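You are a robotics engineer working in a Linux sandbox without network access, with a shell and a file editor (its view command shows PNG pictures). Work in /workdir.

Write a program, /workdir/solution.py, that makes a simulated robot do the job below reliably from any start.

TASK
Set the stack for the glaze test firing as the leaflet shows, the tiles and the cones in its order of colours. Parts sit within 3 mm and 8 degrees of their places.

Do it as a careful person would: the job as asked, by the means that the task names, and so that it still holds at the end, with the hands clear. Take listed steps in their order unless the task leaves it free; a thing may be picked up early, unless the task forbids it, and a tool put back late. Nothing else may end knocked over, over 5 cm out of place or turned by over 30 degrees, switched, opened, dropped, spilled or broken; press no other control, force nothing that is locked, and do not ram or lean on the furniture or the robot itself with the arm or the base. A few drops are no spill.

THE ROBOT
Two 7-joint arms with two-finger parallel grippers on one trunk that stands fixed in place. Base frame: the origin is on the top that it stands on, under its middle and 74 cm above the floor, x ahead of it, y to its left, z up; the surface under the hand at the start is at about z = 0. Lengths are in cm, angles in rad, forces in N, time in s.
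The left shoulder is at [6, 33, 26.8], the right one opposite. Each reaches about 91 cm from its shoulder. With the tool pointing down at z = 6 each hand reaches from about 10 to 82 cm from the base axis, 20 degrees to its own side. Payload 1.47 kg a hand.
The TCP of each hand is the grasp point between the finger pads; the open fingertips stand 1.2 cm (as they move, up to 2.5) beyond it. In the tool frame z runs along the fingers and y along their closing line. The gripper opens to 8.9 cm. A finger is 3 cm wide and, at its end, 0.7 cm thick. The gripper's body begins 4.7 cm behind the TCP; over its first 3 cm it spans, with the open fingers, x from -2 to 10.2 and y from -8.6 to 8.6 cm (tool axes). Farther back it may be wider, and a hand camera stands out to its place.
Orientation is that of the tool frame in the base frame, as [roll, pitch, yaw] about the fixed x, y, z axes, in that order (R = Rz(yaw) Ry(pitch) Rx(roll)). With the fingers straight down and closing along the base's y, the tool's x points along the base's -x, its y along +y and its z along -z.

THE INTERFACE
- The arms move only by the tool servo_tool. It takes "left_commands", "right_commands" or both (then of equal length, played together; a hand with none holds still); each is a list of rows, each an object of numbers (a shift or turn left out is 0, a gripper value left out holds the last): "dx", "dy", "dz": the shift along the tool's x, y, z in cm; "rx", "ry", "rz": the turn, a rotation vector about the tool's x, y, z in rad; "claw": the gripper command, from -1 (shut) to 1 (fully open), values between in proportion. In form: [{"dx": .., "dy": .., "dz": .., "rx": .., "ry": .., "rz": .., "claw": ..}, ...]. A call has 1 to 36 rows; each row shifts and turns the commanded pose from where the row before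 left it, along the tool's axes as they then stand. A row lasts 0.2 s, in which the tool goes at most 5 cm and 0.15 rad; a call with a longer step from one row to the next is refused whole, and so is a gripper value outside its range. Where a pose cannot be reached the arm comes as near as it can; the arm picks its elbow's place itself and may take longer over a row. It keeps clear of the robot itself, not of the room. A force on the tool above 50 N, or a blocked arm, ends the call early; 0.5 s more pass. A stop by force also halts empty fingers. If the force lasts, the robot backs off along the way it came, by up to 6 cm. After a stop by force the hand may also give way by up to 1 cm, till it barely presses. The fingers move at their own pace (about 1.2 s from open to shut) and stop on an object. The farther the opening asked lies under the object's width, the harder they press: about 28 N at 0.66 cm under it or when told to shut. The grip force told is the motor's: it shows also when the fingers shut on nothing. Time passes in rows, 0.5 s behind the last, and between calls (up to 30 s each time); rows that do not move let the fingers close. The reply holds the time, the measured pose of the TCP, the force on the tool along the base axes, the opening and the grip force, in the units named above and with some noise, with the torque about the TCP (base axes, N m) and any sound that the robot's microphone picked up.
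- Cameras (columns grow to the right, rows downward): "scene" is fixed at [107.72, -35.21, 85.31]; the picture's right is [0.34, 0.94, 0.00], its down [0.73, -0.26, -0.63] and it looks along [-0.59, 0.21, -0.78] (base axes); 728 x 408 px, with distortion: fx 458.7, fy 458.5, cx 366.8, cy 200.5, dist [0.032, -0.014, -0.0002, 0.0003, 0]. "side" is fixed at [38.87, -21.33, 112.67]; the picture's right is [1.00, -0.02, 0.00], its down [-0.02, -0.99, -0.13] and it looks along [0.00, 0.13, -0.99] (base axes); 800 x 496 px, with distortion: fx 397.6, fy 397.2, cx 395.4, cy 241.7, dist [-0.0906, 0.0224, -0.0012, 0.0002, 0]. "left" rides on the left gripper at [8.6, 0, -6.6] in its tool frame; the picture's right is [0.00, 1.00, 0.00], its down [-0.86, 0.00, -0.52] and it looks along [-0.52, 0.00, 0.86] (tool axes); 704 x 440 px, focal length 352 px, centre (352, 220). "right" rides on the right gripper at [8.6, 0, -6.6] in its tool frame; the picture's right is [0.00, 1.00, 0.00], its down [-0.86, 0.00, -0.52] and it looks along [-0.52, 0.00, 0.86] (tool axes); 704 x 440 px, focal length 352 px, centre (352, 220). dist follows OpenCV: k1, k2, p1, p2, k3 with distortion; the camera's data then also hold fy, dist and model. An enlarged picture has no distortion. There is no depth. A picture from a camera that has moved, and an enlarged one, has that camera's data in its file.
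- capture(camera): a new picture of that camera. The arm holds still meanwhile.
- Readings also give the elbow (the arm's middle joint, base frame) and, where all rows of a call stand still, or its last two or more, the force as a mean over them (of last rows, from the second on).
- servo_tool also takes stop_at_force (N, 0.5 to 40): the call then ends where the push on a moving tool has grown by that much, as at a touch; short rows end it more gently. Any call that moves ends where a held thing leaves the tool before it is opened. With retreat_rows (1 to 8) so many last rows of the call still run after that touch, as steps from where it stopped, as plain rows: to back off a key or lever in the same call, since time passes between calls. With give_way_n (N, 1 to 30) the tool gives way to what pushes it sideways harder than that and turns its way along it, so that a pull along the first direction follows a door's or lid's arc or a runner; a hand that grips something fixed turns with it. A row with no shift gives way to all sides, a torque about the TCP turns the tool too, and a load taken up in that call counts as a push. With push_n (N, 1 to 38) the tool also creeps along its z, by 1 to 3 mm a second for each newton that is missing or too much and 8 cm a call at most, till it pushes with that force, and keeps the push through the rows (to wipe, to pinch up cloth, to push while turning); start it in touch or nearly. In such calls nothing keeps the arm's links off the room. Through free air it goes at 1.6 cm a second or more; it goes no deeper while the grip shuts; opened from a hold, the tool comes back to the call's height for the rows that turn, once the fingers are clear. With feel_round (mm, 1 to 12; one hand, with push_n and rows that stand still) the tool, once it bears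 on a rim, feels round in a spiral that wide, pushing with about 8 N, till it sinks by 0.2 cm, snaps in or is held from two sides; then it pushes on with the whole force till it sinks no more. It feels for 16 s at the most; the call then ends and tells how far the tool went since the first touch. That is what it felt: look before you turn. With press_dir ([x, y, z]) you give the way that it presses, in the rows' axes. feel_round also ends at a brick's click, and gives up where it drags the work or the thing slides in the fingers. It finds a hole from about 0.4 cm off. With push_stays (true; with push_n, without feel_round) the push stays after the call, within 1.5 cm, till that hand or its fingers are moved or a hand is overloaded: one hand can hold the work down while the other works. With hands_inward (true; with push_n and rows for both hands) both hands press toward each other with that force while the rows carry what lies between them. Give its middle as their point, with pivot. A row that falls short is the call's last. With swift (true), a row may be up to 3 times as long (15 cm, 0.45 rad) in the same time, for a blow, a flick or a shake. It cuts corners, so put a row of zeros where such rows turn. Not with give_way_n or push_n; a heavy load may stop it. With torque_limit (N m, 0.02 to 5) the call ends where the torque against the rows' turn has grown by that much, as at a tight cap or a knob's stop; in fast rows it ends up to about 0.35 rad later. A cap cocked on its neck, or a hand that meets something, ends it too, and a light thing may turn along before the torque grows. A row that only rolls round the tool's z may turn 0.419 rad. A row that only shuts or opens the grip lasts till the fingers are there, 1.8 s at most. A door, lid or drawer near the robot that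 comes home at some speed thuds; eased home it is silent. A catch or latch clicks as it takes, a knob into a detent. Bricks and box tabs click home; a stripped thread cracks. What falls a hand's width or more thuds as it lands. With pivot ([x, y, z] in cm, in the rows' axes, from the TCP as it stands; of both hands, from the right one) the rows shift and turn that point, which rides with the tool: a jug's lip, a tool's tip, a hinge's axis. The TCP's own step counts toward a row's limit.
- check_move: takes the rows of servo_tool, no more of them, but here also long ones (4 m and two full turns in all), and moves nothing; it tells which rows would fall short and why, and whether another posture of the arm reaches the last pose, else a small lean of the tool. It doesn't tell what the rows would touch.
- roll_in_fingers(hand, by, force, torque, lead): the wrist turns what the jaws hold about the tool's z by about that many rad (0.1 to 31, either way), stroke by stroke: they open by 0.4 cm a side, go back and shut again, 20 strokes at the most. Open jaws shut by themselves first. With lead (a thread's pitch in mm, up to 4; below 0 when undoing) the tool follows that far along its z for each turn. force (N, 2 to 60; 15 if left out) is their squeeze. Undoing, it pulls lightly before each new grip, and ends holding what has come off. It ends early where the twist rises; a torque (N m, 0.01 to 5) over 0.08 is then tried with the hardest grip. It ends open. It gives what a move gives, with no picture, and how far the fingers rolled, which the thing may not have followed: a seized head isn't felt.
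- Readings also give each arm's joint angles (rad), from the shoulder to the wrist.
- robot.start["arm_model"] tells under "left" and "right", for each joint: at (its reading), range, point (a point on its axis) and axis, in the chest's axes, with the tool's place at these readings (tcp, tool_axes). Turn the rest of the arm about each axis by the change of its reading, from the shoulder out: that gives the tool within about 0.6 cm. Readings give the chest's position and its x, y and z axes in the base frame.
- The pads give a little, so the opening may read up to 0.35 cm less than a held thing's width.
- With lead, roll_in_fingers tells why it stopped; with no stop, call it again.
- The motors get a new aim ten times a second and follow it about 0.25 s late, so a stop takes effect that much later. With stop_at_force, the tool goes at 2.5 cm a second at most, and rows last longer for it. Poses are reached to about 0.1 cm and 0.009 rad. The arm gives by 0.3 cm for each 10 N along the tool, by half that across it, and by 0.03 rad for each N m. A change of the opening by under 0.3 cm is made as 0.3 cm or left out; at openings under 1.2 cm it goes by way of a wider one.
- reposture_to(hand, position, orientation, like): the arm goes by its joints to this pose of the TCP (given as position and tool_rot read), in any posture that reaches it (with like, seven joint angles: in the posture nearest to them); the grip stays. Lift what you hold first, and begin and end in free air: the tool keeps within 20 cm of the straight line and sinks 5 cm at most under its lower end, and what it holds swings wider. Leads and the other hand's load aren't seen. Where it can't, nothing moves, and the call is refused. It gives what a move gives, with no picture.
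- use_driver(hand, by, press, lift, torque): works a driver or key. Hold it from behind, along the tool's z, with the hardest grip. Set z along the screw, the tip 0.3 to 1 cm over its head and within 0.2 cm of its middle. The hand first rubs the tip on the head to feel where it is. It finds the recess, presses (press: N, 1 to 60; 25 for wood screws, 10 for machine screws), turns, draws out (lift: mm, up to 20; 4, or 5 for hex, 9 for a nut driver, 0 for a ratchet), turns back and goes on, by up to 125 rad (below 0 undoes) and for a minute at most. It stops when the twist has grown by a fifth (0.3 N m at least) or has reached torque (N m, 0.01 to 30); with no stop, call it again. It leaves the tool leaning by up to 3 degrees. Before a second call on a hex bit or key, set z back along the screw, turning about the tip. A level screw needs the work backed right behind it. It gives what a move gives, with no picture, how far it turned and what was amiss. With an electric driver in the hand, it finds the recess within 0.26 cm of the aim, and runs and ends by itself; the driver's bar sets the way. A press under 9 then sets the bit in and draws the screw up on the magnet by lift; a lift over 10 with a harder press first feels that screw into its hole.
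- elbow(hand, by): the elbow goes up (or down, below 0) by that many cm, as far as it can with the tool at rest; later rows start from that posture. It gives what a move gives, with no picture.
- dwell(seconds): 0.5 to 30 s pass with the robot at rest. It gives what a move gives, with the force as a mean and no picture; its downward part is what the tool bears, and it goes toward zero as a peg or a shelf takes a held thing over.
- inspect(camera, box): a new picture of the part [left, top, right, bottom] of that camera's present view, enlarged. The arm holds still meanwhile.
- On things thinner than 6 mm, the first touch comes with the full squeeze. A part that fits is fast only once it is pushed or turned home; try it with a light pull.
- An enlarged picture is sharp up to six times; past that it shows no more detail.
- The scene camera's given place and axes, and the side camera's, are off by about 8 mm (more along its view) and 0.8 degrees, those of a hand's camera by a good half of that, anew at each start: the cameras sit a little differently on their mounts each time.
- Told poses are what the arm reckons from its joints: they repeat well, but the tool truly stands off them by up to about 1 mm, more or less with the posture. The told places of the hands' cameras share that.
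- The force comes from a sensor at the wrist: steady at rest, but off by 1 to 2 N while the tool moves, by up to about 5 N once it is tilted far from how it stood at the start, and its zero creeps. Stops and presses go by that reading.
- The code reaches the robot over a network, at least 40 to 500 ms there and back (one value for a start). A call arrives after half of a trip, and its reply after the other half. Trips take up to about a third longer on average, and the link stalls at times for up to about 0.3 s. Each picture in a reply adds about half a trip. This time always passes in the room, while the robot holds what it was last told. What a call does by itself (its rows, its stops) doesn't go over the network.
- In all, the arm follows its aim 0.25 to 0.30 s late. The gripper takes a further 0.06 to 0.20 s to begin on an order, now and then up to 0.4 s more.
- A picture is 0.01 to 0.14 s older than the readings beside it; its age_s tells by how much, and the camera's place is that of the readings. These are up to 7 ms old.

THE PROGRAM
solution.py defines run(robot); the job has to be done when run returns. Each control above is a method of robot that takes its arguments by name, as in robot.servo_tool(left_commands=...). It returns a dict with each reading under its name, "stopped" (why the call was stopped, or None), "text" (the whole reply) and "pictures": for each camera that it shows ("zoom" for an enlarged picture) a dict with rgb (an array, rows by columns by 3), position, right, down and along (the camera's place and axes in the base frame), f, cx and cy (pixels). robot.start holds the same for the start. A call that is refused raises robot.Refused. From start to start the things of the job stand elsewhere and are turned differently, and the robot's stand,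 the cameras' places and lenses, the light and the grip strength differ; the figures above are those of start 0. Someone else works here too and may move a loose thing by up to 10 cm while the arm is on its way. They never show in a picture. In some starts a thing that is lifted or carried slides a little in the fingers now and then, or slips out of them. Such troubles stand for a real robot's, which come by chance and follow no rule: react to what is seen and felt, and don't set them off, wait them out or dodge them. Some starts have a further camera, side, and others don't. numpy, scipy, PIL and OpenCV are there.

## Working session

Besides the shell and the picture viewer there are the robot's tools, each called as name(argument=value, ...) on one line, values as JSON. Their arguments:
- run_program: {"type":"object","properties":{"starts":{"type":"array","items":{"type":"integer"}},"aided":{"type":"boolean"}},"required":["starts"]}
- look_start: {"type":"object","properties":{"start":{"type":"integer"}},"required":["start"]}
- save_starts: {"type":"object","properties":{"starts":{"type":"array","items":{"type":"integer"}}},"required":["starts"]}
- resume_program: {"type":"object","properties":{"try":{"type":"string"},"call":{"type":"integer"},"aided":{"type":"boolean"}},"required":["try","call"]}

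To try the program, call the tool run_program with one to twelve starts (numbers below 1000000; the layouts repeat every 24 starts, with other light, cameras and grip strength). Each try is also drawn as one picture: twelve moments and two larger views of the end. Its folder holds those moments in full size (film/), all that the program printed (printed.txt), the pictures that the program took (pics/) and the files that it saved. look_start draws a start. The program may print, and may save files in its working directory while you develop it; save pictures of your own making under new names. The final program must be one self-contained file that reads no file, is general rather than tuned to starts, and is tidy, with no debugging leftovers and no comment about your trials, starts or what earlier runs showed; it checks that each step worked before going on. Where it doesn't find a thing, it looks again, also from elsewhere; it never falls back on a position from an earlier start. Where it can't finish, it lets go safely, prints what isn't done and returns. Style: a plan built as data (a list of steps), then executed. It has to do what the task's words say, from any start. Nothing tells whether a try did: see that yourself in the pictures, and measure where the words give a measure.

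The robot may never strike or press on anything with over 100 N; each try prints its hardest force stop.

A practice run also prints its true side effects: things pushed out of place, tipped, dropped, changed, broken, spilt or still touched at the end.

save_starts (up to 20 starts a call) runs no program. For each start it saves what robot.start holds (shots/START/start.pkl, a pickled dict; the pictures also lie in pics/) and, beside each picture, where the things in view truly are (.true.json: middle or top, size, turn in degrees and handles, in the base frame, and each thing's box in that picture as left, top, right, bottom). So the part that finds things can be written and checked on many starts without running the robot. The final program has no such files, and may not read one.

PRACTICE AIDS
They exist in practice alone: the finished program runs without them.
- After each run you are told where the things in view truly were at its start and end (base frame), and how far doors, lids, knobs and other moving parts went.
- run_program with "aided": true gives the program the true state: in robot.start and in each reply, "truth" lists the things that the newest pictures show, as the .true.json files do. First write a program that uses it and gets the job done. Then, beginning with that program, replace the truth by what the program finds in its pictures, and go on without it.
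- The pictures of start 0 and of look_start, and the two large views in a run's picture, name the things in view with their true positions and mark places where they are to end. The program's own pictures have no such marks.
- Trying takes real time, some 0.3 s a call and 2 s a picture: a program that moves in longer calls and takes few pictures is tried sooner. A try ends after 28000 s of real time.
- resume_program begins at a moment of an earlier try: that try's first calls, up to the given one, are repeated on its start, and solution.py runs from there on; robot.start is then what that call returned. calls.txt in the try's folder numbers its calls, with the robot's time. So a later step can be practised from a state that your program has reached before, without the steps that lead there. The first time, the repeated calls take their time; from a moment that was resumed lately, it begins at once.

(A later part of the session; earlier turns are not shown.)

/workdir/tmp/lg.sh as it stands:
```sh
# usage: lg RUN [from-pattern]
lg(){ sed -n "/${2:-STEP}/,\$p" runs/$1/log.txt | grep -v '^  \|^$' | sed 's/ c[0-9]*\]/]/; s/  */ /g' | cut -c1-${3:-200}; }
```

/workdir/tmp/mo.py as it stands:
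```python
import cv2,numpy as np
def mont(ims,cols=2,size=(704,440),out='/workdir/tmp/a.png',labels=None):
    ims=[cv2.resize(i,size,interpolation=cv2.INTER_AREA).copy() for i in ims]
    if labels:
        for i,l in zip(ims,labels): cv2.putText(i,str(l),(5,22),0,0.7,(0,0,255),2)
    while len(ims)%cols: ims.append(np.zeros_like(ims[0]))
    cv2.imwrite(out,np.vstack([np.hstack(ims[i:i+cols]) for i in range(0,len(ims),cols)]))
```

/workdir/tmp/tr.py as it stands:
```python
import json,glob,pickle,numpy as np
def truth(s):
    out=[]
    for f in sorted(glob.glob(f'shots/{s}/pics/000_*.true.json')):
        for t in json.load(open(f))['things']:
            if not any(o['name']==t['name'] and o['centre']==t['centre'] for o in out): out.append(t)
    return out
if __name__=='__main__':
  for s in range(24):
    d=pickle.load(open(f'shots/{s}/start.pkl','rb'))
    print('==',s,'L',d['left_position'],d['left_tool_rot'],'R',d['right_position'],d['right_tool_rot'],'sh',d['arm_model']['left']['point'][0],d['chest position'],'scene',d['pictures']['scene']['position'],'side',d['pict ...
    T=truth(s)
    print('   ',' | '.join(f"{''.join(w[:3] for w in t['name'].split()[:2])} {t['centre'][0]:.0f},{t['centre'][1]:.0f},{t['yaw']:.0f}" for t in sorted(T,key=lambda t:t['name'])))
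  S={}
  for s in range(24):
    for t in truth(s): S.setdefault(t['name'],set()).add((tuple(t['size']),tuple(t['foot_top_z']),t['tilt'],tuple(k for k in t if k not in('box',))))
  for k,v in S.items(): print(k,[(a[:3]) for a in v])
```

```bash
cd /workdir && cat src/75_planner.py src/80_handler.py src/99_run.py
```

```text
# ---------------------------------------------------------------------- planning a transfer

# A station that a hand goes to, and the postures that lead there.
Leg = namedtuple("Leg", "hand station route")
# A hand, the stations at which it takes a thing and sets it down, and the cost of that.
Option = namedtuple("Option", "cost hand source target")
Transfer = namedtuple("Transfer", "leg goal")


class Planner:
    """Plans how a thing gets to a pose while the other things stay where they are."""

    def __init__(self, bench, thing, things=None):
        self.bench, self.rig, self.thing, self.kind = bench, bench.rig, thing, thing.kind
        self.things = bench.others(thing) if things is None else things
        self.grips, self.known = grips_of(thing.kind), {}

    def space(self, hand, width, load=None, also=()):
        return self.bench.space(hand, width, load, [*self.things, *also], alone=True)

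    def stations(self, pose, hand, grip):
        key = pose.tobytes(), hand, grip.tool.tobytes(), grip.askew
            self.known[key] = stations(self.kind, pose, grip, functools.partial(self.space, hand))

    def empty_leg(self, hand, station, pose):
        """The way of an empty hand to a station at the thing, or None."""
        space = self.space(hand, station.opening, None, [Thing(self.kind, pose)])
        route = space.route(self.rig.posture(hand), station.empty_posture, self.bench.random)
        return route and Leg(hand, station, route)

    def loaded_leg(self, hand, station, begin):
        """The way of a hand that holds the thing from a posture to a station, or None."""
        space = self.space(hand, station.grip.width, Thing(self.kind, inverse(station.grip.tool)))
        route = space.route(begin, station.loaded_posture, self.bench.random)
        return route and Leg(hand, station, route)

    def options(self, start, goal, onward=False):
        """The cheapest pairs of stations at which one arm can take the thing and set it down."""
        options = []
        for grip, hand in itertools.product(self.grips, HANDS):
            if len(options) > 12 and grip.cost + 12 > min(option.cost for option in options):
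                break
            ends = (start, hand, grip), (goal, hand, grip._replace(askew=0))
            if not all(self.stations(*end) for end in (ends[::-1] if onward else ends)):
                continue
            sources, targets = (self.stations(*end) for end in ends)
            starts, stops = (np.array([s.loaded_posture for s in group]) for group in (sources, targets))
            reach = travel_time(np.array([s.empty_posture for s in sources]), self.rig.posture(hand))
            costs = (travel_time(starts[:, None], stops) + np.c_[0.6 * reach + [s.cost for s in sources]]
                     + [t.cost for t in targets])
            costs[np.outer(starts[:, 5], stops[:, 5]) < 0] = np.inf
            for _ in range(5):
                i, j = np.unravel_index(costs.argmin(), costs.shape)
                if costs[i, j] < np.inf:
                    options.append(Option(costs[i, j], hand, sources[i], targets[j]))
                costs[np.ix_(length(starts - starts[i]) < 1.5, length(stops - stops[j]) < 1.5)] = np.inf
        return sorted(options, key=lambda option: option.cost)

    def routed(self, options, start):
        """The leg to the source of the first option for which there are clear routes, or None."""
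        for _, hand, source, target in options[:14]:
            leg = self.loaded_leg(hand, target, source.loaded_posture) and self.empty_leg(hand, source, start)
            if leg:
                return leg
        return None

    def direct(self, goal):
        leg = self.routed(self.options(self.thing.pose, goal), self.thing.pose)
        return leg and Transfer(leg, goal)

    def pickup(self, goal):
        """A transfer that only gets the thing into a hand, or None."""
        sources = [(hand, station) for grip, hand in itertools.product(self.grips, HANDS)
                   for station in unlike(self.stations(self.thing.pose, hand, grip), 2)]
        for hand, station in sorted(sources, key=lambda source: source[1].cost)[:14]:
            leg = self.empty_leg(hand, station, self.thing.pose)
            if leg:
                return Transfer(leg, goal)
        return None

    def parking_places(self, keep_off):
        """Poses at which the thing can stand on the table for a while, away from some points."""
        places = self.bench.table.area(3)[3:-3, 3:-3].reshape(-1, 3)
        room = nearest(MAST + solids_of(self.things), places + (0, 0, 1), 20) - self.kind.radius
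        for point in keep_off:
            room = np.minimum(room, length((places - point)[:, :2]) - 20)
        reach = np.array([length((places - arm.shoulder)[:, :2]) for arm in self.rig.arms.values()])
        costs = (np.abs(reach.min(0) - 40) + 0.3 * reach.max(0) + 5 * (9 - room).clip(0)
                 + 0.2 * length(places - keep_off[-1]))
        costs[(room < 2) | (reach.min(0) < 20)] = np.inf
        poses = []
        while len(poses) < 16 and costs.min() < np.inf:
            best = places[costs.argmin()]
            poses += [at(*best, self.bench.random.uniform(-np.pi, np.pi)) for _ in range(2)]
            costs[length(places - best) < 8] = np.inf
        return poses

    def parking(self, keep_off, goal=None):
        """A transfer to a place on the table; with a goal, to one from where another leads there."""
        pairs = []
        for place in self.parking_places(keep_off):
            first = self.options(self.thing.pose, place)
            second = first and (goal is None or self.options(place, goal, True))
            if second:
                pairs.append((first[0].cost + (goal is not None and second[0].cost), place, first, second))
            if len(pairs) > 3:
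                break
        for _, place, first, second in sorted(pairs, key=lambda pair: pair[0]):
            leg = (goal is None or self.routed(second, place)) and self.routed(first, self.thing.pose)
            if leg:
                return Transfer(leg, place)
        return None

    def transfer(self, goal):
        """The next transfer on the thing's way to the goal, or None."""
        if self.kind is TOP_SHELF:
            return self.direct(goal) or self.pickup(goal)
        return self.direct(goal) or self.parking([goal[:3, 3]], goal)

    def targets(self, hand, grip, goal, begin):
        """The stations at the goal, each with its cost from a posture, the cheapest first."""
        return sorted(((station.cost + 2 * travel_time(station.loaded_posture, begin), station)
                       for station in self.stations(goal, hand, grip) if station.loaded_posture[5] * begin[5] > 0),
                      key=lambda pair: pair[0])

    def delivery(self, hand, grip, goal, begin, tries=6):
        """The leg on which a hand that holds the thing brings it to the goal, or None."""
        targets = unlike([station for _, station in self.targets(hand, grip, goal, begin)], tries)
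        return next(filter(None, (self.loaded_leg(hand, station, begin) for station in targets)), None)

    def meetings(self, giver, grip, grips, goal):
        """Poses in the air with a station for either hand, as (cost, pose, given, taken)."""
        taker, random = other_hand(giver), self.bench.random
        for _ in range(120):
            pose = at(*random.uniform((22, -30, 18, -np.pi), (65, 30, 38, np.pi)))
            given = self.targets(giver, grip, pose, self.rig.posture(giver))[:12:4]
            for n in random.permutation(len(grips))[:5 if given else 0]:
                pairs = [(cost + b.cost, a, b) for b in unlike(self.stations(pose, taker, grips[n]), 5)
                         for cost, a in given if self.apart({giver: a, taker: b}) > 3]
                if pairs:
                    yield min(((cost + (self.targets(taker, b.grip, goal, b.loaded_posture) or [[50]])[0][0],
                                pose, a, b) for cost, a, b in pairs), key=lambda meeting: meeting[0])

    def handover(self, giver, grip, goal):
        """A pose in the air, the giver's leg to it, and the station at which the other hand takes over.

        If no grip that suits the goal can be had, any other one is a step on the way.
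        """
        taker = other_hand(giver)
        level = [other for other in self.grips if not other.wedge]
        useful = [other for other in level if self.stations(goal, taker, other)]
        for grips in filter(None, (useful, useful, level, level)):
            meetings = itertools.islice(self.meetings(giver, grip, grips, goal), 40)
            for _, pose, given, taken in sorted(meetings, key=lambda meeting: meeting[0])[:8]:
                leg = self.loaded_leg(giver, given, self.rig.posture(giver))
                if leg and (grips is level or self.delivery(taker, taken.grip, goal, taken.loaded_posture, 2)):
                    return pose, leg, taken
        raise Trouble("the hands find no place to meet")

    def apart(self, stations):
        """The least room between the arms while they come to and leave their stations."""
        (a, a_radii), (b, b_radii) = (
            (arm.spheres(np.array([stations[hand].posture, stations[hand].empty_posture]))[0].reshape(-1, 3),
             np.tile(arm.radii, 2)) for hand, arm in self.rig.arms.items())
        return (length(a[:, None] - b) - a_radii[:, None] - b_radii).min()


def unlike(stations, count):
    """The first so many stations whose postures differ well from each other."""
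    kept = []
    for station in stations:
        if len(kept) < count and all(length(station.posture - other.posture) > 1 for other in kept):
            kept.append(station)
    return kept


# ------------------------------------------------------------- picking up and setting down

TOUCH = 4.0             # N; a guarded move ends at this force
HOVER = 0.5             # the last look is taken this far above where a part first touches
SLID_SPREAD = (0.8, 0.1, 0.8, 0.01, 0.2, 0.02)
# Where a part that sits on a rim is tried next: along the camera's view, and across it.
HOPS = [(0, 0), (0.2, 0), (-0.2, 0), (0.1, 0.2), (-0.1, -0.2), (0.4, 0), (-0.4, 0), (-0.1, 0.2), (0.1, -0.2)]


class Place(namedtuple("Place", "base offset")):
    """Where a part is to stand: in the axes of the thing under it, or else on the table."""

    @property
    def pose(self):
        return self.base.pose @ self.offset if self.base else self.offset


class Lost(Trouble):
    """A thing is not where it was thought to be."""

    def __init__(self, thing, message):
        super().__init__(f"the {thing.kind.name} {message}")
        self.thing = thing


def aligned(kind, pose, like):
    """The pose, turned by that symmetry of the kind which brings it nearest to another pose."""
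    poses = pose @ symmetries(kind, 360)
    return poses[gap(poses, like)[1].argmin()]


class Handler:
    """Picks parts up and sets them down, guided by the hand cameras."""

    def __init__(self, bench):
        self.bench, self.rig = bench, bench.rig

    def reach(self, hand, poses, pace=1.5, guard=None):
        """Moves the tool through the poses, and checks that it gets there."""
        for _ in range(3):
            stopped = self.rig.glide(hand, poses, pace, guard)
            if stopped:
                raise Trouble(f"the {hand} hand was stopped: {stopped}")
            if self.rig.on_aim(hand):
                return
            poses = poses[-1:]
        distance, angle = gap(self.rig.tool(hand), poses[-1])
        if distance > 0.4 or angle > 0.05:
            raise Trouble(f"the {hand} hand falls short")

    def withdraw(self, hand):
        """Takes a hand that is among the things back to where it has room."""
        space, tool = self.bench.space_now(hand), self.rig.tool(hand)
        if space.hand_room(tool[None])[0] < TRAVEL_ROOM - 0.5:
            ways = np.array([[at(z=up * n) @ tool @ at(z=-back * n) for n in range(1, 7)]
                             for up, back in ((1.3, 0), (0, 1.3), (0.9, 0.9))])
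            self.rig.glide(hand, max(ways, key=lambda way: space.hand_room(way).sum()), 1.0)

    def track(self, thing, views):
        """Measures a thing again in views from close by."""
        others = self.bench.others(thing)
        turns = [-0.15, 0, 0.15] if thing.kind.turns in (1, 2) else [0]
        score, found = search(thing.kind, thing.pose, views, others, 1.5, turns)
        support = settle(found, views, others)
        note("  track", thing.kind.name, round(score, 2), round(support.share, 2), support.count, (found.pose - thing.pose)[:2, 3].round(2), off(found))  #D
        if score < 0.2 or support.share < 0.35:
            raise Lost(thing, "is not where it was")
        thing.pose = aligned(thing.kind, found.pose, thing.pose)

    def refine(self, thing, views):
        """Fits a thing that is known to within a few millimetres, as far as the views show it."""
        before = thing.pose  #D
        support = fit([thing], views, self.bench.things, {thing: on_table(thing, 0.2, 0.05)}, (0.4, 0.2, 0.15))[thing]
        note("  refine", thing.kind.name, round(support.share, 2), support.count, (thing.pose - before)[:2, 3].round(2), off(thing))  #D
        return support

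    def look(self, hand, eye):
        """Takes a view with a hand's camera, and measures in it what a hand holds."""
        view, load, tool = self.rig.view(eye), self.rig.loads[hand], self.rig.tool(hand)
        view.screens = self.rig.screens(loaded=False)
        firm, slid = (Thing(load.kind, tool @ load.pose) for _ in range(2))
        shares = [fit([seen], [view], self.bench.things, {seen: spread}, reaches)[seen].share
                  for seen, spread, reaches in (
                      (firm, on_table(firm, 0.2, 0.03), (0.3, 0.15, 0.15)),
                      (slid, freedom(SLID_SPREAD, inverse(load.pose)), (1.2, 0.8, 0.5, 0.3, 0.15, 0.15)))]
        for share, seen in zip(shares, (firm, slid)):  #D
            d = inverse(tool) @ seen.pose @ inverse(load.pose)  #D
            note("  in hand", round(share, 2), d[:3, 3].round(2), rotation_vector(d[:3, :3]).round(3), off(seen))  #D
        moved = gap(firm.pose, tool @ load.pose)[0] > 0.2 or shares[1] > shares[0] + 0.1
        load.pose = inverse(tool) @ (slid if moved or eye != hand else firm).pose
        view.screens = self.rig.screens()
        return view

    def check_hold(self, hand, grip):
        width = self.rig.width(hand)
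        if not -0.5 < width - grip.width < 0.3:
            raise Trouble(f"the jaws stand {width:.1f} cm apart on the {self.rig.loads[hand].kind.name}")

    def pick(self, thing, leg):
        """Goes to a thing, grips it and lifts it. Returns False if that has to be planned anew."""
        hand, station = leg.hand, leg.station
        planned, views = thing.pose, []
        self.rig.jaws(hand, station.opening)
        self.bench.go(leg)
        for poses, pace, guard in ((station.empty[-2:0:-1], 1.5, None), (station.empty[:1], 0.3, TOUCH + 2)):
            views.append(self.rig.view(hand))
            self.track(thing, views[-1:])
            self.refine(thing, views)
            shift = thing.pose @ inverse(planned)
            distance, angle = gap(thing.pose, planned)
            room = self.bench.space_now(hand).hand_room(shift @ station.empty).min()
            if distance > 1.5 or angle > 0.2 or room < 0:
                note("  replan", distance, angle, room)  #D
                self.reach(hand, [station.empty[-1]])
                return False
            self.reach(hand, shift @ poses, pace, guard)
        miss = (inverse(self.rig.tool(hand)) @ shift @ station.empty[0])[:3, 3]
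        self.rig.jaws(hand, 0)
        self.bench.things.remove(thing)
        thing.pose = at(miss[0], 0, miss[2]) @ inverse(station.grip.tool)
        self.rig.loads[hand] = thing
        note("  gripped", self.rig.width(hand), self.rig.readings[hand + "_finger_force"], miss.round(2), self.rig.readings[hand + "_contact_force"])  #D
        if not station.grip.wedge:
            self.check_hold(hand, station.grip)
        self.reach(hand, shift @ station.loaded[1:], 0.8)
        self.check_hold(hand, station.grip)
        return True

    def eye_for(self, hand, place):
        """The hand whose camera shows what a hand holds; for the shelf, the other one goes to look."""
        if self.rig.loads[hand].kind is not TOP_SHELF:
            return hand
        things = self.rig.carried([hand]) + ([place.base] if place else [])
        if not self.bench.look_at(things, (24, 38), [other_hand(hand)]):
            raise Trouble("the free hand gets no view of the shelf")
        return other_hand(hand)

    def put(self, leg, place):
        """Carries the load along a leg, sets it down at a place and lets go."""
        hand, station = leg.hand, leg.station
        load, views = self.rig.loads[hand], []
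        planned, sink = station.loaded[0] @ inverse(station.grip.tool), SINKS.get(load.kind, 0) * bool(place.base)

        def target(height):
            return at(z=height) @ aligned(load.kind, place.pose, planned) @ inverse(load.pose)

        self.bench.go(leg)
        self.check_hold(hand, station.grip)
        eye = self.eye_for(hand, place)
        for n in range(4):
            views.append(self.look(hand, eye))
            if place.base:
                self.refine(place.base, views)
            way = [] if n else list(target(0) @ inverse(station.loaded[0]) @ station.loaded[-2:0:-1])
            miss = (target(0) @ load.pose - self.rig.tool(hand) @ load.pose)[:2, 3]
            note("  hover", n, miss.round(2))  #D
            if n and length(miss) < 0.15:
                break
            self.reach(hand, way + [target(sink + HOVER)])
        if eye != hand:
            self.bench.clear_for(hand, [station.posture, station.empty_posture])
        across = at(yaw=np.arctan2(-target(0)[0, 1], target(0)[1, 1]))
        for hop in HOPS if sink else HOPS[:1]:
            aside = at(*across[:2, :2] @ hop)
            stopped = self.rig.glide(hand, [aside @ target(sink + 0.4), aside @ target(-0.35)], 0.1, TOUCH)
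            high = (self.rig.tool(hand) @ load.pose - place.pose)[2, 3]
            note("  down", hop, round(high, 2), bool(stopped), self.rig.readings[hand + "_contact_force"])  #D
            self.check_hold(hand, station.grip)
            if high < 0.6:
                break
            self.reach(hand, [aside @ target(max(sink, high) + 0.4)], 0.3)
        else:
            raise Trouble(f"the {load.kind.name} does not go down")
        self.let_go(hand, station.opening)
        load.pose = at(*load.pose[:2, 3], place.pose[2, 3], yaw_of(load.pose))
        self.reach(hand, self.rig.tool(hand) @ inverse(station.empty[0]) @ station.empty[1:], 1.0)

    def let_go(self, hand, opening):
        load = self.rig.loads[hand]
        load.pose = self.rig.tool(hand) @ load.pose
        self.rig.loads[hand] = None
        self.bench.things.append(load)
        self.rig.jaws(hand, opening)

    def hand_over(self, leg, station):
        """Brings the shelf to where the other hand takes it at its station. Returns that hand."""
        giver, taker = leg.hand, other_hand(leg.hand)
        shelf = self.rig.loads[giver]
        self.bench.go(leg)
        self.reach(giver, leg.station.loaded[-2::-1])
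        self.look(giver, self.eye_for(giver, None))
        planned = station.loaded[0] @ inverse(station.grip.tool)
        pose = aligned(TOP_SHELF, self.rig.tool(giver) @ shelf.pose, planned)
        shift = pose @ inverse(planned)
        self.rig.jaws(taker, station.opening + 1)
        self.bench.travel(taker, [station.empty_posture])
        self.reach(taker, shift @ station.empty[-2:0:-1])
        self.reach(taker, [shift @ station.empty[0]], 0.4, TOUCH + 2)
        self.rig.jaws(taker, 0)
        note("  both", self.rig.width(taker), self.rig.readings[taker + "_contact_force"])  #D
        if abs(self.rig.width(taker) - station.grip.width) > 0.4:
            self.rig.jaws(taker, station.opening + 1)
            self.reach(taker, shift @ station.empty[1:])
            raise Trouble("the other hand did not get hold of the shelf")
        shelf.pose = inverse(self.rig.tool(taker)) @ pose
        self.rig.loads[giver], self.rig.loads[taker] = None, shelf
        self.rig.jaws(giver, station.opening + 1)
        self.reach(giver, self.rig.tool(giver) @ inverse(leg.station.empty[0]) @ leg.station.empty[1:])
        return taker


# ------------------------------------------------------------------------------- the job

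# A part, the step whose part it stands on, and its pose in that part's axes.
Step = namedtuple("Step", "name kind base offset")


def make_plan(tiles, cones):
    """The leaflet's steps, with the tiles and cones in its order of colours."""
    return [
        Step("setter", SETTER, "bottom shelf", at(*BAR, 1.6)),
        *(Step(kind.name, kind, "setter", at(*slot, 0.6)) for kind, slot in zip(tiles, SLOTS)),
        *(Step(f"prop {n}", PROP, "bottom shelf", at(*dot, 1.6)) for n, dot in enumerate(DOTS, 1)),
        *(Step(f"extension {n}", EXTENSION, f"prop {n}", at(z=5.0)) for n in (1, 2, 3)),
        Step("top shelf", TOP_SHELF, "bottom shelf", at(z=9.4)),
        Step("plaque", PLAQUE, "top shelf", at(-2.0, -3.6, 0.9)),
        *(Step(kind.name, kind, "plaque", at(*socket, 0.5)) for kind, socket in zip(cones, SOCKETS)),
        Step("cup", CUP, "top shelf", at(2.0, 3.0, 0.9)),
    ]


class Job:
    """Works through the plan."""

    def __init__(self, bench):
        self.bench, self.rig, self.handler = bench, bench.rig, Handler(bench)
        self.parts = {"bottom shelf": bench.of_kind(BOTTOM_SHELF)[0]}

    def deliver(self, hand):
        """Sets what a hand holds down at its place. Returns the hand that did."""
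        thing, place = self.rig.loads[hand], self.place
        for _ in range(4):
            planner = Planner(self.bench, thing)
            leg = planner.delivery(hand, self.grip, place.pose, self.rig.posture(hand))
            if leg:
                note(" put", hand, round(leg.station.cost), len(leg.route))  #D
                self.handler.put(leg, place)
                return hand
            if thing.kind is not TOP_SHELF:
                break
            pose, leg, station = planner.handover(hand, self.grip, place.pose)
            note(" handover", pose[:3, 3])  #D
            hand, self.grip = self.handler.hand_over(leg, station), station.grip
        raise Trouble(f"no way to set the {thing.kind.name} down")

    def move(self, thing, place):
        """One transfer of a thing toward its place. Returns whether it is there."""
        if thing not in self.rig.loads.values():
            goal = place.pose
            transfer = Planner(self.bench, thing).transfer(goal)
            if not transfer:
                raise Trouble(f"no way to reach the {thing.kind.name}")
            note("STEP", thing.kind.name, transfer.leg.hand, round(transfer.leg.station.cost), "direct" if transfer.goal is goal else transfer.goal[:3, 3])  #D
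            self.grip = transfer.leg.station.grip._replace(askew=0)
            self.place = place if transfer.goal is goal else Place(None, transfer.goal)
            if not self.handler.pick(thing, transfer.leg):
                return False
        hand = self.deliver(next(hand for hand in HANDS if self.rig.loads[hand] is thing))
        view = self.rig.view(hand) if thing.kind is not TOP_SHELF else self.bench.look_at([thing, place.base], (24, 36))
        self.handler.refine(thing, [view])
        if self.place is place:
            self.handler.refine(place.base, [view])
            thing.pose = aligned(thing.kind, thing.pose, place.pose)
            note("DONE", thing.kind.name, (inverse(place.pose) @ thing.pose)[:3, 3].round(2), np.degrees(gap(place.pose, thing.pose)[1]).round(1))  #D
        return self.place is place

    def recover(self, trouble):
        """Gets the hands clear after a trouble, and finds again what has gone astray."""
        lost = [trouble.thing] if isinstance(trouble, Lost) else []
        for hand in HANDS:
            load = self.rig.loads[hand]
            if load and self.rig.width(hand) < 0.3:
                load.pose, self.rig.loads[hand] = self.rig.tool(hand) @ load.pose, None
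                lost.append(load)
            self.handler.withdraw(hand)
        for thing in lost:
            self.bench.relocate(thing)

    def do(self, step):
        place = Place(self.parts[step.base], step.offset)
        loose = [thing for thing in self.bench.of_kind(step.kind) if thing not in self.parts.values()]
        thing = self.parts[step.name] = min(loose, key=lambda thing: length(thing.middle - place.base.middle))
        for _ in range(7):
            try:
                if self.move(thing, place):
                    return
            except Trouble as trouble:
                print(f"{step.name}: {trouble}.")
                self.recover(trouble)
        raise Trouble(f"the {step.name} is not set")


def run(robot):
    bench = Bench(Rig(robot))
    bench.survey()
    plan = make_plan(bench.read_order(TILES, DRAWN_TILES), bench.read_order(CONES, DRAWN_CONES))
    dump(bench)  #D
    job = Job(bench)
    for step in plan:
        job.do(step)
        dump(bench, f"after_{step.name}.pkl")  #D
```

```bash
cd /workdir && . tmp/lg.sh; lg 015_start0 STEP 190 | head -60; echo ------; cat dev.py src/dev.py 2>/dev/null | head -90
```

```text
[41 t74] STEP setter right 4 direct
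[44 t88] track setter 0.73 0.81 231 [0.05 0. ] ERR[ 0. -0.07 0. ] -0.3
[44 t88] refine setter 0.81 231 [0. 0.] ERR[ 0. -0.07 0. ] -0.3
[46 t90] track setter 0.82 0.79 231 [-0. -0.] ERR[ 0. -0.07 0. ] -0.3
[46 t90] refine setter 0.81 462 [0. 0.] ERR[ 0. -0.07 0. ] -0.3
[48 t95] gripped 3.39 27.8 [-0.01 -0.02 -0.04] [0.2, 0.4, 0.1]
[49 t98] put right 4 1
[51 t100] in hand 0.79 [-0.03 -0.07 0. ] [ 0. -0. -0.002] ERR[-0.04 -0.11 -0.01] 0.1
[51 t100] in hand 0.91 [-0.05 -0.08 0.16] [ 0.001 0.003 -0.002] ERR[-0.05 -0.12 -0.17] 0.1
[51 t100] refine bottom shelf 0.92 216 [-0.01 0.01] ERR[-0.07 -0.04 0. ] 0.1
[51 t100] hover 0 [0.08 0.08]
[55 t111] PRINT setter: the right hand falls short.
[55 t111] put right 4 1
[57 t115] in hand 0.9 [-0.04 -0.01 0. ] [-0. -0. -0.002] ERR[-0.11 -0.11 -0.12] 0.3
[57 t115] in hand 0.91 [-0.03 -0.01 -0.03] [ 0. 0.002 -0.002] ERR[-0.11 -0.1 -0.09] 0.3
[57 t115] refine bottom shelf 0.94 217 [ 0. -0.02] ERR[-0.07 -0.06 0. ] 0.1
[57 t115] hover 0 [0.05 0.06]
[61 t126] PRINT setter: the right hand falls short.
[62 t129] put right 4 1
[64 t133] in hand 0.9 [ 0.01 0.01 -0. ] [0. 0. 0.001] ERR[-0.04 -0.11 -0.12] 0.3
[64 t133] in hand 0.9 [ 0.01 0.01 -0.02] [-0. 0.002 0.002] ERR[-0.04 -0.1 -0.1 ] 0.3
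[64 t133] refine bottom shelf 0.94 218 [ 0.01 -0. ] ERR[-0.06 -0.06 0. ] 0.1
[64 t133] hover 0 [0.08 0.06]
[68 t144] PRINT setter: the right hand falls short.
[68 t144] put right 4 1
[70 t148] in hand 0.89 [-0.02 -0.02 0. ] [-0. 0. 0.001] ERR[-0.07 -0.07 -0.18] 0.2
[70 t148] in hand 0.9 [-0.02 -0.02 -0.01] [0. 0.002 0.001] ERR[-0.07 -0.07 -0.17] 0.2
[70 t148] refine bottom shelf 0.92 216 [-0.01 0.01] ERR[-0.07 -0.05 0. ] 0.1
[70 t148] hover 0 [0.1 0.12]
[74 t158] PRINT setter: the right hand falls short.
[74 t158] put right 4 1
[76 t162] in hand 0.9 [0. 0.03 0. ] [ 0. 0. -0.001] ERR[-0.11 -0.07 -0.13] 0.0
[76 t162] in hand 0.9 [ 0. 0.03 -0.01] [-0. 0.002 -0.001] ERR[-0.11 -0.07 -0.12] 0.0
[76 t162] refine bottom shelf 0.91 220 [0.01 0.01] ERR[-0.06 -0.04 0. ] 0.1
[76 t162] hover 0 [0.06 0.13]
[80 t173] PRINT setter: the right hand falls short.
[80 t173] put right 4 1
[82 t177] in hand 0.91 [-0. 0.04 -0. ] [ 0. -0. -0.] ERR[-0.07 -0.04 -0.11] 0.3
[82 t177] in hand 0.91 [-0. 0.04 -0.01] [-0. -0. -0.] ERR[-0.07 -0.04 -0.1 ] 0.3
[82 t177] refine bottom shelf 0.91 218 [0.02 0. ] ERR[-0.04 -0.04 0. ] 0.1
[82 t177] hover 0 [0.13 0.1 ]
[86 t188] PRINT setter: the right hand falls short.
[86 t188] put right 4 1
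[88 t192] in hand 0.88 [-0.02 -0.02 0. ] [0. 0. 0.] ERR[-0.02 -0.12 -0.14] 0.4
[88 t192] in hand 0.91 [-0.01 -0.01 -0.06] [0. 0.001 0. ] ERR[-0.02 -0.11 -0.07] 0.4
[88 t192] refine bottom shelf 0.95 217 [ 0.01 -0.01] ERR[-0.03 -0.05 0. ] 0.1
[88 t192] hover 0 [0.1 0.07]
[92 t203] PRINT setter: the right hand falls short.
[92 t203] Traceback (most recent call last):
<run_path>.Trouble: the setter is not set
------


import pickle as _pickle, time as _time, traceback as _tb
_log = open("log.txt", "w", buffering=1)
_now = {"n": 0, "t": 0}
np.set_printoptions(precision=3, suppress=True, linewidth=200, legacy="1.25")
def note(*a): print(f"[{_now['n']} t{_now['t']:.0f} c{_time.process_time():.0f}]", *a, file=_log)
_print = print
def print(*a, **k):
    if k: _print(*a, **k)
    else: note("PRINT", *a)
_NAMES = {'marked bottom shelf': BOTTOM_SHELF, 'spigot prop': PROP, 'prop extension': EXTENSION, 'slotted tile setter': SETTER, 'thin top shelf': TOP_SHELF, 'cone plaque': PLAQUE, 'trial cup': CUP}
_NAMES.update({f'{c} trial tile': k for c, k in TILES.items()}); _NAMES.update({f'{c} witness cone': k for c, k in CONES.items()})
def off(thing):
    """estimate minus truth"""
    T = [t for t in _now.get("truth") or [] if _NAMES.get(t["name"]) is thing.kind]
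    if not T: return ""
    c = apply(thing.pose, thing.kind.corners); mid = thing.middle
    mids = [mid] if thing.kind.turns != 3 else [mid + (thing.pose @ at(yaw=a))[:3, 1] * 0.26 for a in (0, 2.094, 4.189)]
    t, m = min(((t, m) for t in T for m in mids), key=lambda p: length(p[1] - p[0]["centre"]))
    ya = np.degrees(wrap(yaw_of(thing.pose) - np.radians(t["yaw"]), 2 * np.pi / thing.kind.turns)) if thing.kind.turns else 0
    return f"ERR{(m - t['centre']).round(2)} {ya:.1f}"
def dump(bench, name="survey.pkl"):
    _pickle.dump(dict(things=[(t.kind.name, t.pose) for t in bench.things], table=bench.table and (bench.table.edge, bench.table.low, bench.table.high), cams={n: (c.pose, c.table) for n, c in bench.rig.cameras.items()}, views=[v.pose for v in bench.views]), open(name, "wb"))
_run = run
def run(robot):
    rec = open("rec.pkl", "wb")
    def strip(r): return {k: ({n: {a: b for a, b in p.items() if a != "rgb"} for n, p in v.items()} if k == "pictures" else v) for k, v in r.items()}
    _pickle.dump(("start", {}, strip(robot.start)), rec)
    class Spy:
        Refused = robot.Refused; start = robot.start
        def __getattr__(self, name):
            def f(**k):
                try: r = getattr(robot, name)(**k)
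                except robot.Refused as e:
                    _pickle.dump((name, k, str(e)), rec); rec.flush(); note("REFUSED", name, e); raise
                _now["n"] += 1; _now["t"] = r.get("t", _now["t"]); _now["truth"] = r.get("truth", _now.get("truth"))
                _pickle.dump((name, k, strip(r)), rec); rec.flush()
                if r.get("stopped") and "as much as was asked" not in r["stopped"]: note("STOPPED", name, r["stopped"])
                return r
            return f
    t = _time.time()
    try: _run(Spy())
    except Exception:
        note(_tb.format_exc()); _print(_tb.format_exc().splitlines()[-1])
    _print(f"sim {_now['t']:.0f} real {_time.time() - t:.0f} cpu {_time.process_time():.0f} calls {_now['n']}")
```

```bash
cd /workdir && cat tmp/t31.py; python tmp/t31.py 015_start0 49 57 | cut -c1-420; cat tmp/lib.py
```

```text
from lib import *
run=sys.argv[1]; lo,hi=int(sys.argv[2]),int(sys.argv[3])
rec=record(run); rig=Rig(FakeRobot(rec[0][3]))
for n,name,k,r in rec[1:]:
    if isinstance(r,str): continue
    if name=='servo_tool' and lo<=n<=hi:
        h='left' if 'left_commands' in k else 'right'; T0=rig.tool(h); T=T0
        for row in k[h+'_commands']: T=T@twist([row.get(a,0) for a in ('dx','dy','dz','rx','ry','rz')])
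        rig.readings.update(r); T1=rig.tool(h)
        print(n,len(k[h+'_commands']),'cmd',(T-T0)[:3,3],'err',(T1-T)[:3,3],'rot',rotation_vector(T1[:3,:3]@T[:3,:3].T),r[h+'_contact_force'],'STOP' if r['stopped'] else '')
    rig.readings.update(r)
49 14 cmd [-0.007  0.033  9.5  ] err [ 0.017 -0.043 -0.08 ] rot [-0.    -0.    -0.002] [1.0, 0.1, -1.9] 
52 36 cmd [-0.086 -0.062 -4.551] err [ 0.086  0.112 -0.149] rot [-0.001 -0.006 -0.   ] [-0.3, 0.1, -1.3] 
53 4 cmd [ 0.015  0.019 -4.333] err [ 0.005 -0.159  3.943] rot [ 0.001  0.004 -0.001] [0.5, 0.0, -2.0] 
54 3 cmd [-0.09   0.065 -3.842] err [ 0.03  -0.205  2.332] rot [-0.008  0.005 -0.016] [0.1, -0.1, -1.7] 
55 2 cmd [-0.03   0.205 -2.332] err [ 0.07  -0.215  1.832] rot [-0.008  0.006 -0.016] [0.2, 0.1, -1.6] 
import glob,pickle,time,sys,json
sys.path.insert(0,'/workdir/tmp')
from mo import mont
from tr import truth
exec(compile(''.join(open(f).read() for f in sorted(glob.glob('/workdir/src/*.py'))),'/workdir/tmp/all.py','exec'))
open('/workdir/tmp/all.py','w').write(''.join(open(f).read() for f in sorted(glob.glob('/workdir/src/*.py'))))
np.set_printoptions(precision=3,suppress=True,linewidth=170,legacy="1.25")
def note(*a): print(*a)
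NAMES={'marked bottom shelf':BOTTOM_SHELF,'spigot prop':PROP,'prop extension':EXTENSION,'slotted tile setter':SETTER,'thin top shelf':TOP_SHELF,'cone plaque':PLAQUE,'trial cup':CUP}
NAMES.update({f'{c} trial tile':k for c,k in TILES.items()});NAMES.update({f'{c} witness cone':k for c,k in CONES.items()})
def true_things(T):
    out=[]
    for t in T:
        k=NAMES[t['name']];c=t['centre']
        P=at(c[0],c[1],t['foot_top_z'][0],np.radians(t['yaw']))
        out.append(Thing(k,P))
    return out
def start(s): return pickle.load(open(f'/workdir/shots/{s}/start.pkl','rb'))
def screens_of(st):
    C=[];R=[];S=[]
    for h in HANDS:
        a=Arm(st,h);q=np.array(st[h+'_joint angles'])*a.sign;c,T=a.spheres(q[None]);C.append(c[0]);R.append(a.radii)
        S+=[s.moved(T[0]) for s in finger_solids(8.9)+HAND_SOLIDS[:2]]
    return Screens(S,np.vstack(C),np.concatenate(R))
PAL=dict(table=(60,110,60),white=(255,255,255),cream=(150,220,240),tan=(60,140,200),brown=(30,50,100),orange=(0,100,255),red=(0,0,200),green=(0,220,0),blue=(255,0,0),yellow=(0,240,240),pink=(200,100,255),grey=(128,128,128),teal=(160,160,0),black=(0,0,0))
def classes(v):
    im=np.zeros(v.bins.shape+(3,))
    for c in COLOURS: im+=CHANCES[c][v.bins][...,None]*PAL[c]
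    return im.astype(np.uint8)
def draw(v,things,k=2,im=None):
    im=cv2.resize(v.rgb[...,::-1] if im is None else im,None,fx=k,fy=k,interpolation=cv2.INTER_CUBIC)
    for t in things:
        sc=Screens([s for o in things if o is not t for s in o.solids])
        i,P,n,c,_=edges_in_view(v,t.kind,t.pose,sc)
        for u,cc in zip((v.project(P)[0]+.5)*k-.5,c): cv2.circle(im,(int(u[0]*16),int(u[1]*16)),14,(255,0,255) if cc else (255,255,0),-1,cv2.LINE_AA,4)
    return im
def record(run):
    out=[];n=0
    with open(f'/workdir/runs/{run}/rec.pkl','rb') as f:
        while True:
            try: name,k,r=pickle.load(f)
            except Exception: return out
            if name!='start' and not isinstance(r,str): n+=1
            out.append((n,name,k,r))

class FakeRobot:
    class Refused(Exception): pass
    def __init__(s,st): s.start=st
def load_run(run,upto=None):
    """rig and list of (call, name, View) of a run"""
    rec=record(run); st=dict(rec[0][3])
    files=sorted(glob.glob(f'/workdir/runs/{run}/pics/*.png'))
    for n in st['pictures']: st['pictures'][n]['rgb']=cv2.imread(f'/workdir/runs/{run}/pics/000_{n}.png')[...,::-1].copy()
    files=[f for f in files if not f.split('/')[-1].startswith('000')]
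    rig=Rig(FakeRobot(st)); out=[(0,n,rig.view(n,st['pictures'][n])) for n in rig.cameras]
    for n,name,k,r in rec[1:]:
        if isinstance(r,str): continue
        if upto is not None and n>upto: break
        rig.readings.update(r)
        for cam,p in r.get('pictures',{}).items():
            f=files.pop(0); p['rgb']=cv2.imread(f)[...,::-1].copy()
            out.append((n,k['camera'],rig.view(k['camera'],p)))
    for name,c in rig.cameras.items(): c.balance([v for _,m,v in out if m==name])
    return rig,out
KINDS={k.name:k for k in [BOTTOM_SHELF,LEAFLET,RACK,CONE_STAND,SHELF_REST,*LOOSE_KINDS]}
def true_pose(t):
    k=NAMES[t['name']];c=t['centre'];P=at(c[0],c[1],t['foot_top_z'][0],np.radians(t['yaw']))
    return k,P
def load_bench(run,upto=None,survey=None):
    rig,vs=load_run(run,upto); b=Bench(rig); S=pickle.load(open(f'/workdir/runs/{survey or run}/survey.pkl','rb'))
    b.things=[Thing(KINDS[n],p) for n,p in S['things']]; b.table=Table(*S['table']); b.floor=0.
    for n,(p,t) in S['cams'].items(): rig.cameras[n].pose=p; rig.cameras[n].table=t
    b.views=[v for _,_,v in vs]; b.first_views={n:v for _,n,v in vs[:3]}
    for v,p in zip(b.views,S['views']): v.pose=p
    return b
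def layout(s):
    S=pickle.load(open(f'/workdir/tmp/lay/{s}.pkl','rb')); rig=Rig(FakeRobot(start(s))); b=Bench(rig); rig.readings.update(S['readings'])
    b.things=[Thing(KINDS[n],p) for n,p in S['things']]; b.table=Table(*S['table']); b.floor=0.
    return b
_layout=layout
def layout(s):
    b=_layout(s)
    for t in b.things: t.pose[2,3]=t.kind.stands[2,3]
    return b
LAY=[s for s in range(24) if s!=22]
def plan(b):
    B=b.of_kind(BOTTOM_SHELF)[0].pose
    P=[(SETTER,at(*BAR,1.6))]+[(TILES[c],at(*BAR,1.6)@at(*s,.6)) for c,s in zip(('blue','green','red'),SLOTS)]+[(PROP,at(*d,1.6)) for d in DOTS]+[(EXTENSION,at(*d,6.6)) for d in DOTS]+[(TOP_SHELF,at(z=9.4)),(PLAQUE,at(-2,-3.6,10.3))]+[(CONES[c],at(-2,-3.6,10.3)@at(*s,.5)) for c,s in zip(('yellow','pink','grey'),SOCKETS)]+[(CUP,at(2,3,10.3))]
    return [(k,B@p) for k,p in P]
def stage(s,name,skip=0):
    b=layout(s);done=[]
    for k,goal in plan(b):
        th=[t for t in b.of_kind(k) if t not in done][0];done.append(th)
        if k.name==name:
            if not skip: return b,th,goal,done
            skip-=1
        th.pose=goal
```

```bash
cd /workdir && . tmp/lg.sh; for s in 1 3; do lg 015_start$s STEP 150 | grep -v 'refine\|track\|in hand' | head -42; echo ------; done
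```

```text
[45 t99] STEP setter left 4 direct
[52 t110] gripped 3.41 20.0 [-0. 0.02 0.01] [0.2, -0.1, 0.2]
[53 t113] put left 4 1
[55 t116] hover 0 [-0.07 -0.02]
[57 t118] hover 1 [0.04 0.05]
[58 t121] down (0, 0) 0.0 True [-0.5, -0.2, 0.2]
[61 t125] DONE setter [0.03 0.01 0. ] 0.1
[61 t125] STEP blue tile left 2 direct
[68 t135] gripped 0.79 20.4 [ 0.01 0. -0.03] [-0.2, 0.0, -0.2]
[69 t138] put left 2 1
[71 t140] hover 0 [-0.04 -0.11]
[75 t152] PRINT blue tile: the left hand falls short.
[75 t152] put left 2 2
[78 t160] hover 0 [ 0.01 -0.06]
[81 t169] hover 1 [-0.02 0.01]
[82 t174] down (0, 0) -0.03 True [-0.4, 0.3, 0.8]
[85 t178] DONE blue tile [-0.02 0.01 0. ] 0.8
[85 t178] STEP green tile left 1 direct
[92 t190] gripped 0.79 19.9 [-0. -0.03 -0.07] [-0.3, 0.1, 0.1]
[93 t193] put left 2 1
[95 t195] hover 0 [0.04 0.02]
[99 t205] hover 1 [0.11 0.09]
[100 t210] down (0, 0) -0.02 True [-0.2, 0.1, 0.4]
[103 t214] DONE green tile [-0.03 0.02 0. ] 0.4
[103 t214] STEP red tile left 2 direct
[111 t226] gripped 0.79 20.2 [ 0.02 -0.07 -0.05] [-0.1, 0.0, 0.0]
[112 t230] put left 3 1
[114 t232] hover 0 [-0.05 -0.03]
[118 t241] PRINT red tile: the left hand falls short.
[118 t241] put left 5 1
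[120 t243] hover 0 [-0.12 -0.03]
[124 t250] PRINT red tile: the left hand falls short.
[124 t250] put left 5 1
[126 t253] hover 0 [-0.05 -0.01]
[130 t260] PRINT red tile: the left hand falls short.
[130 t260] put left 5 1
[132 t262] hover 0 [-0.08 -0. ]
[136 t269] PRINT red tile: the left hand falls short.
[136 t269] put left 5 1
[138 t272] hover 0 [-0.1 -0.01]
[142 t279] PRINT red tile: the left hand falls short.
[142 t279] put left 5 1
------
[41 t80] STEP setter right 4 direct
[46 t88] replan 2.0802494132771727 0.01854105568328355 0.33363148863282105
[47 t90] STEP setter right 4 direct
[50 t93] replan 2.542924640803109 0.019728328210964898 0.33363148863282105
[51 t94] STEP setter right 4 direct
[58 t102] gripped 3.4 27.8 [-0.04 -0.02 -0.07] [0.0, -0.1, -0.1]
[59 t106] put right 5 2
[62 t110] hover 0 [0.03 0.03]
[64 t112] hover 1 [-0. 0.01]
[65 t115] down (0, 0) 0.04 True [0.1, -0.2, 0.4]
[68 t119] DONE setter [0.01 0. 0. ] 0.1
[68 t119] STEP blue tile left 2 direct
[75 t130] gripped 0.8 27.7 [ 0.03 -0.03 -0.03] [-0.1, 0.0, -0.3]
[76 t133] put left 2 2
[76 t133] make way right [1.] [26.]
[81 t143] hover 0 [-0.16 -0.13]
[85 t153] hover 1 [-0.06 -0.02]
[86 t158] down (0, 0) 0.32 True [-0.2, -0.2, 0.1]
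[89 t162] DONE blue tile [-0.08 0.02 0. ] 0.2
[89 t162] STEP green tile right 1 direct
[90 t165] make way left [3.] [27.]
[100 t185] gripped 0.8 27.6 [ 0.03 -0.01 -0.03] [-0.3, 0.2, -0.3]
[101 t188] put right 2 2
[104 t191] hover 0 [-0.02 -0.06]
[106 t194] hover 1 [-0.05 0.04]
[107 t199] down (0, 0) 0.04 True [-0.3, 0.3, 0.0]
[110 t203] DONE green tile [ 0.04 -0.04 0. ] 0.2
[110 t203] STEP red tile left 2 direct
[119 t218] gripped 0.8 27.5 [ 0.02 0.02 -0.04] [-0.4, 0.0, -0.3]
[120 t221] put left 2 1
[120 t221] make way right [1.] [31.]
[123 t226] hover 0 [ 0.09 -0.2 ]
[127 t235] PRINT red tile: the left hand falls short.
[128 t238] put left 2 1
[130 t241] hover 0 [ 0.02 -0.05]
[134 t250] PRINT red tile: the left hand falls short.
[135 t253] put left 2 1
[137 t256] hover 0 [ 0.06 -0.06]
[141 t266] PRINT red tile: the left hand falls short.
[142 t269] put left 2 1
[144 t272] hover 0 [ 0.03 -0.06]
[148 t281] PRINT red tile: the left hand falls short.
------
```

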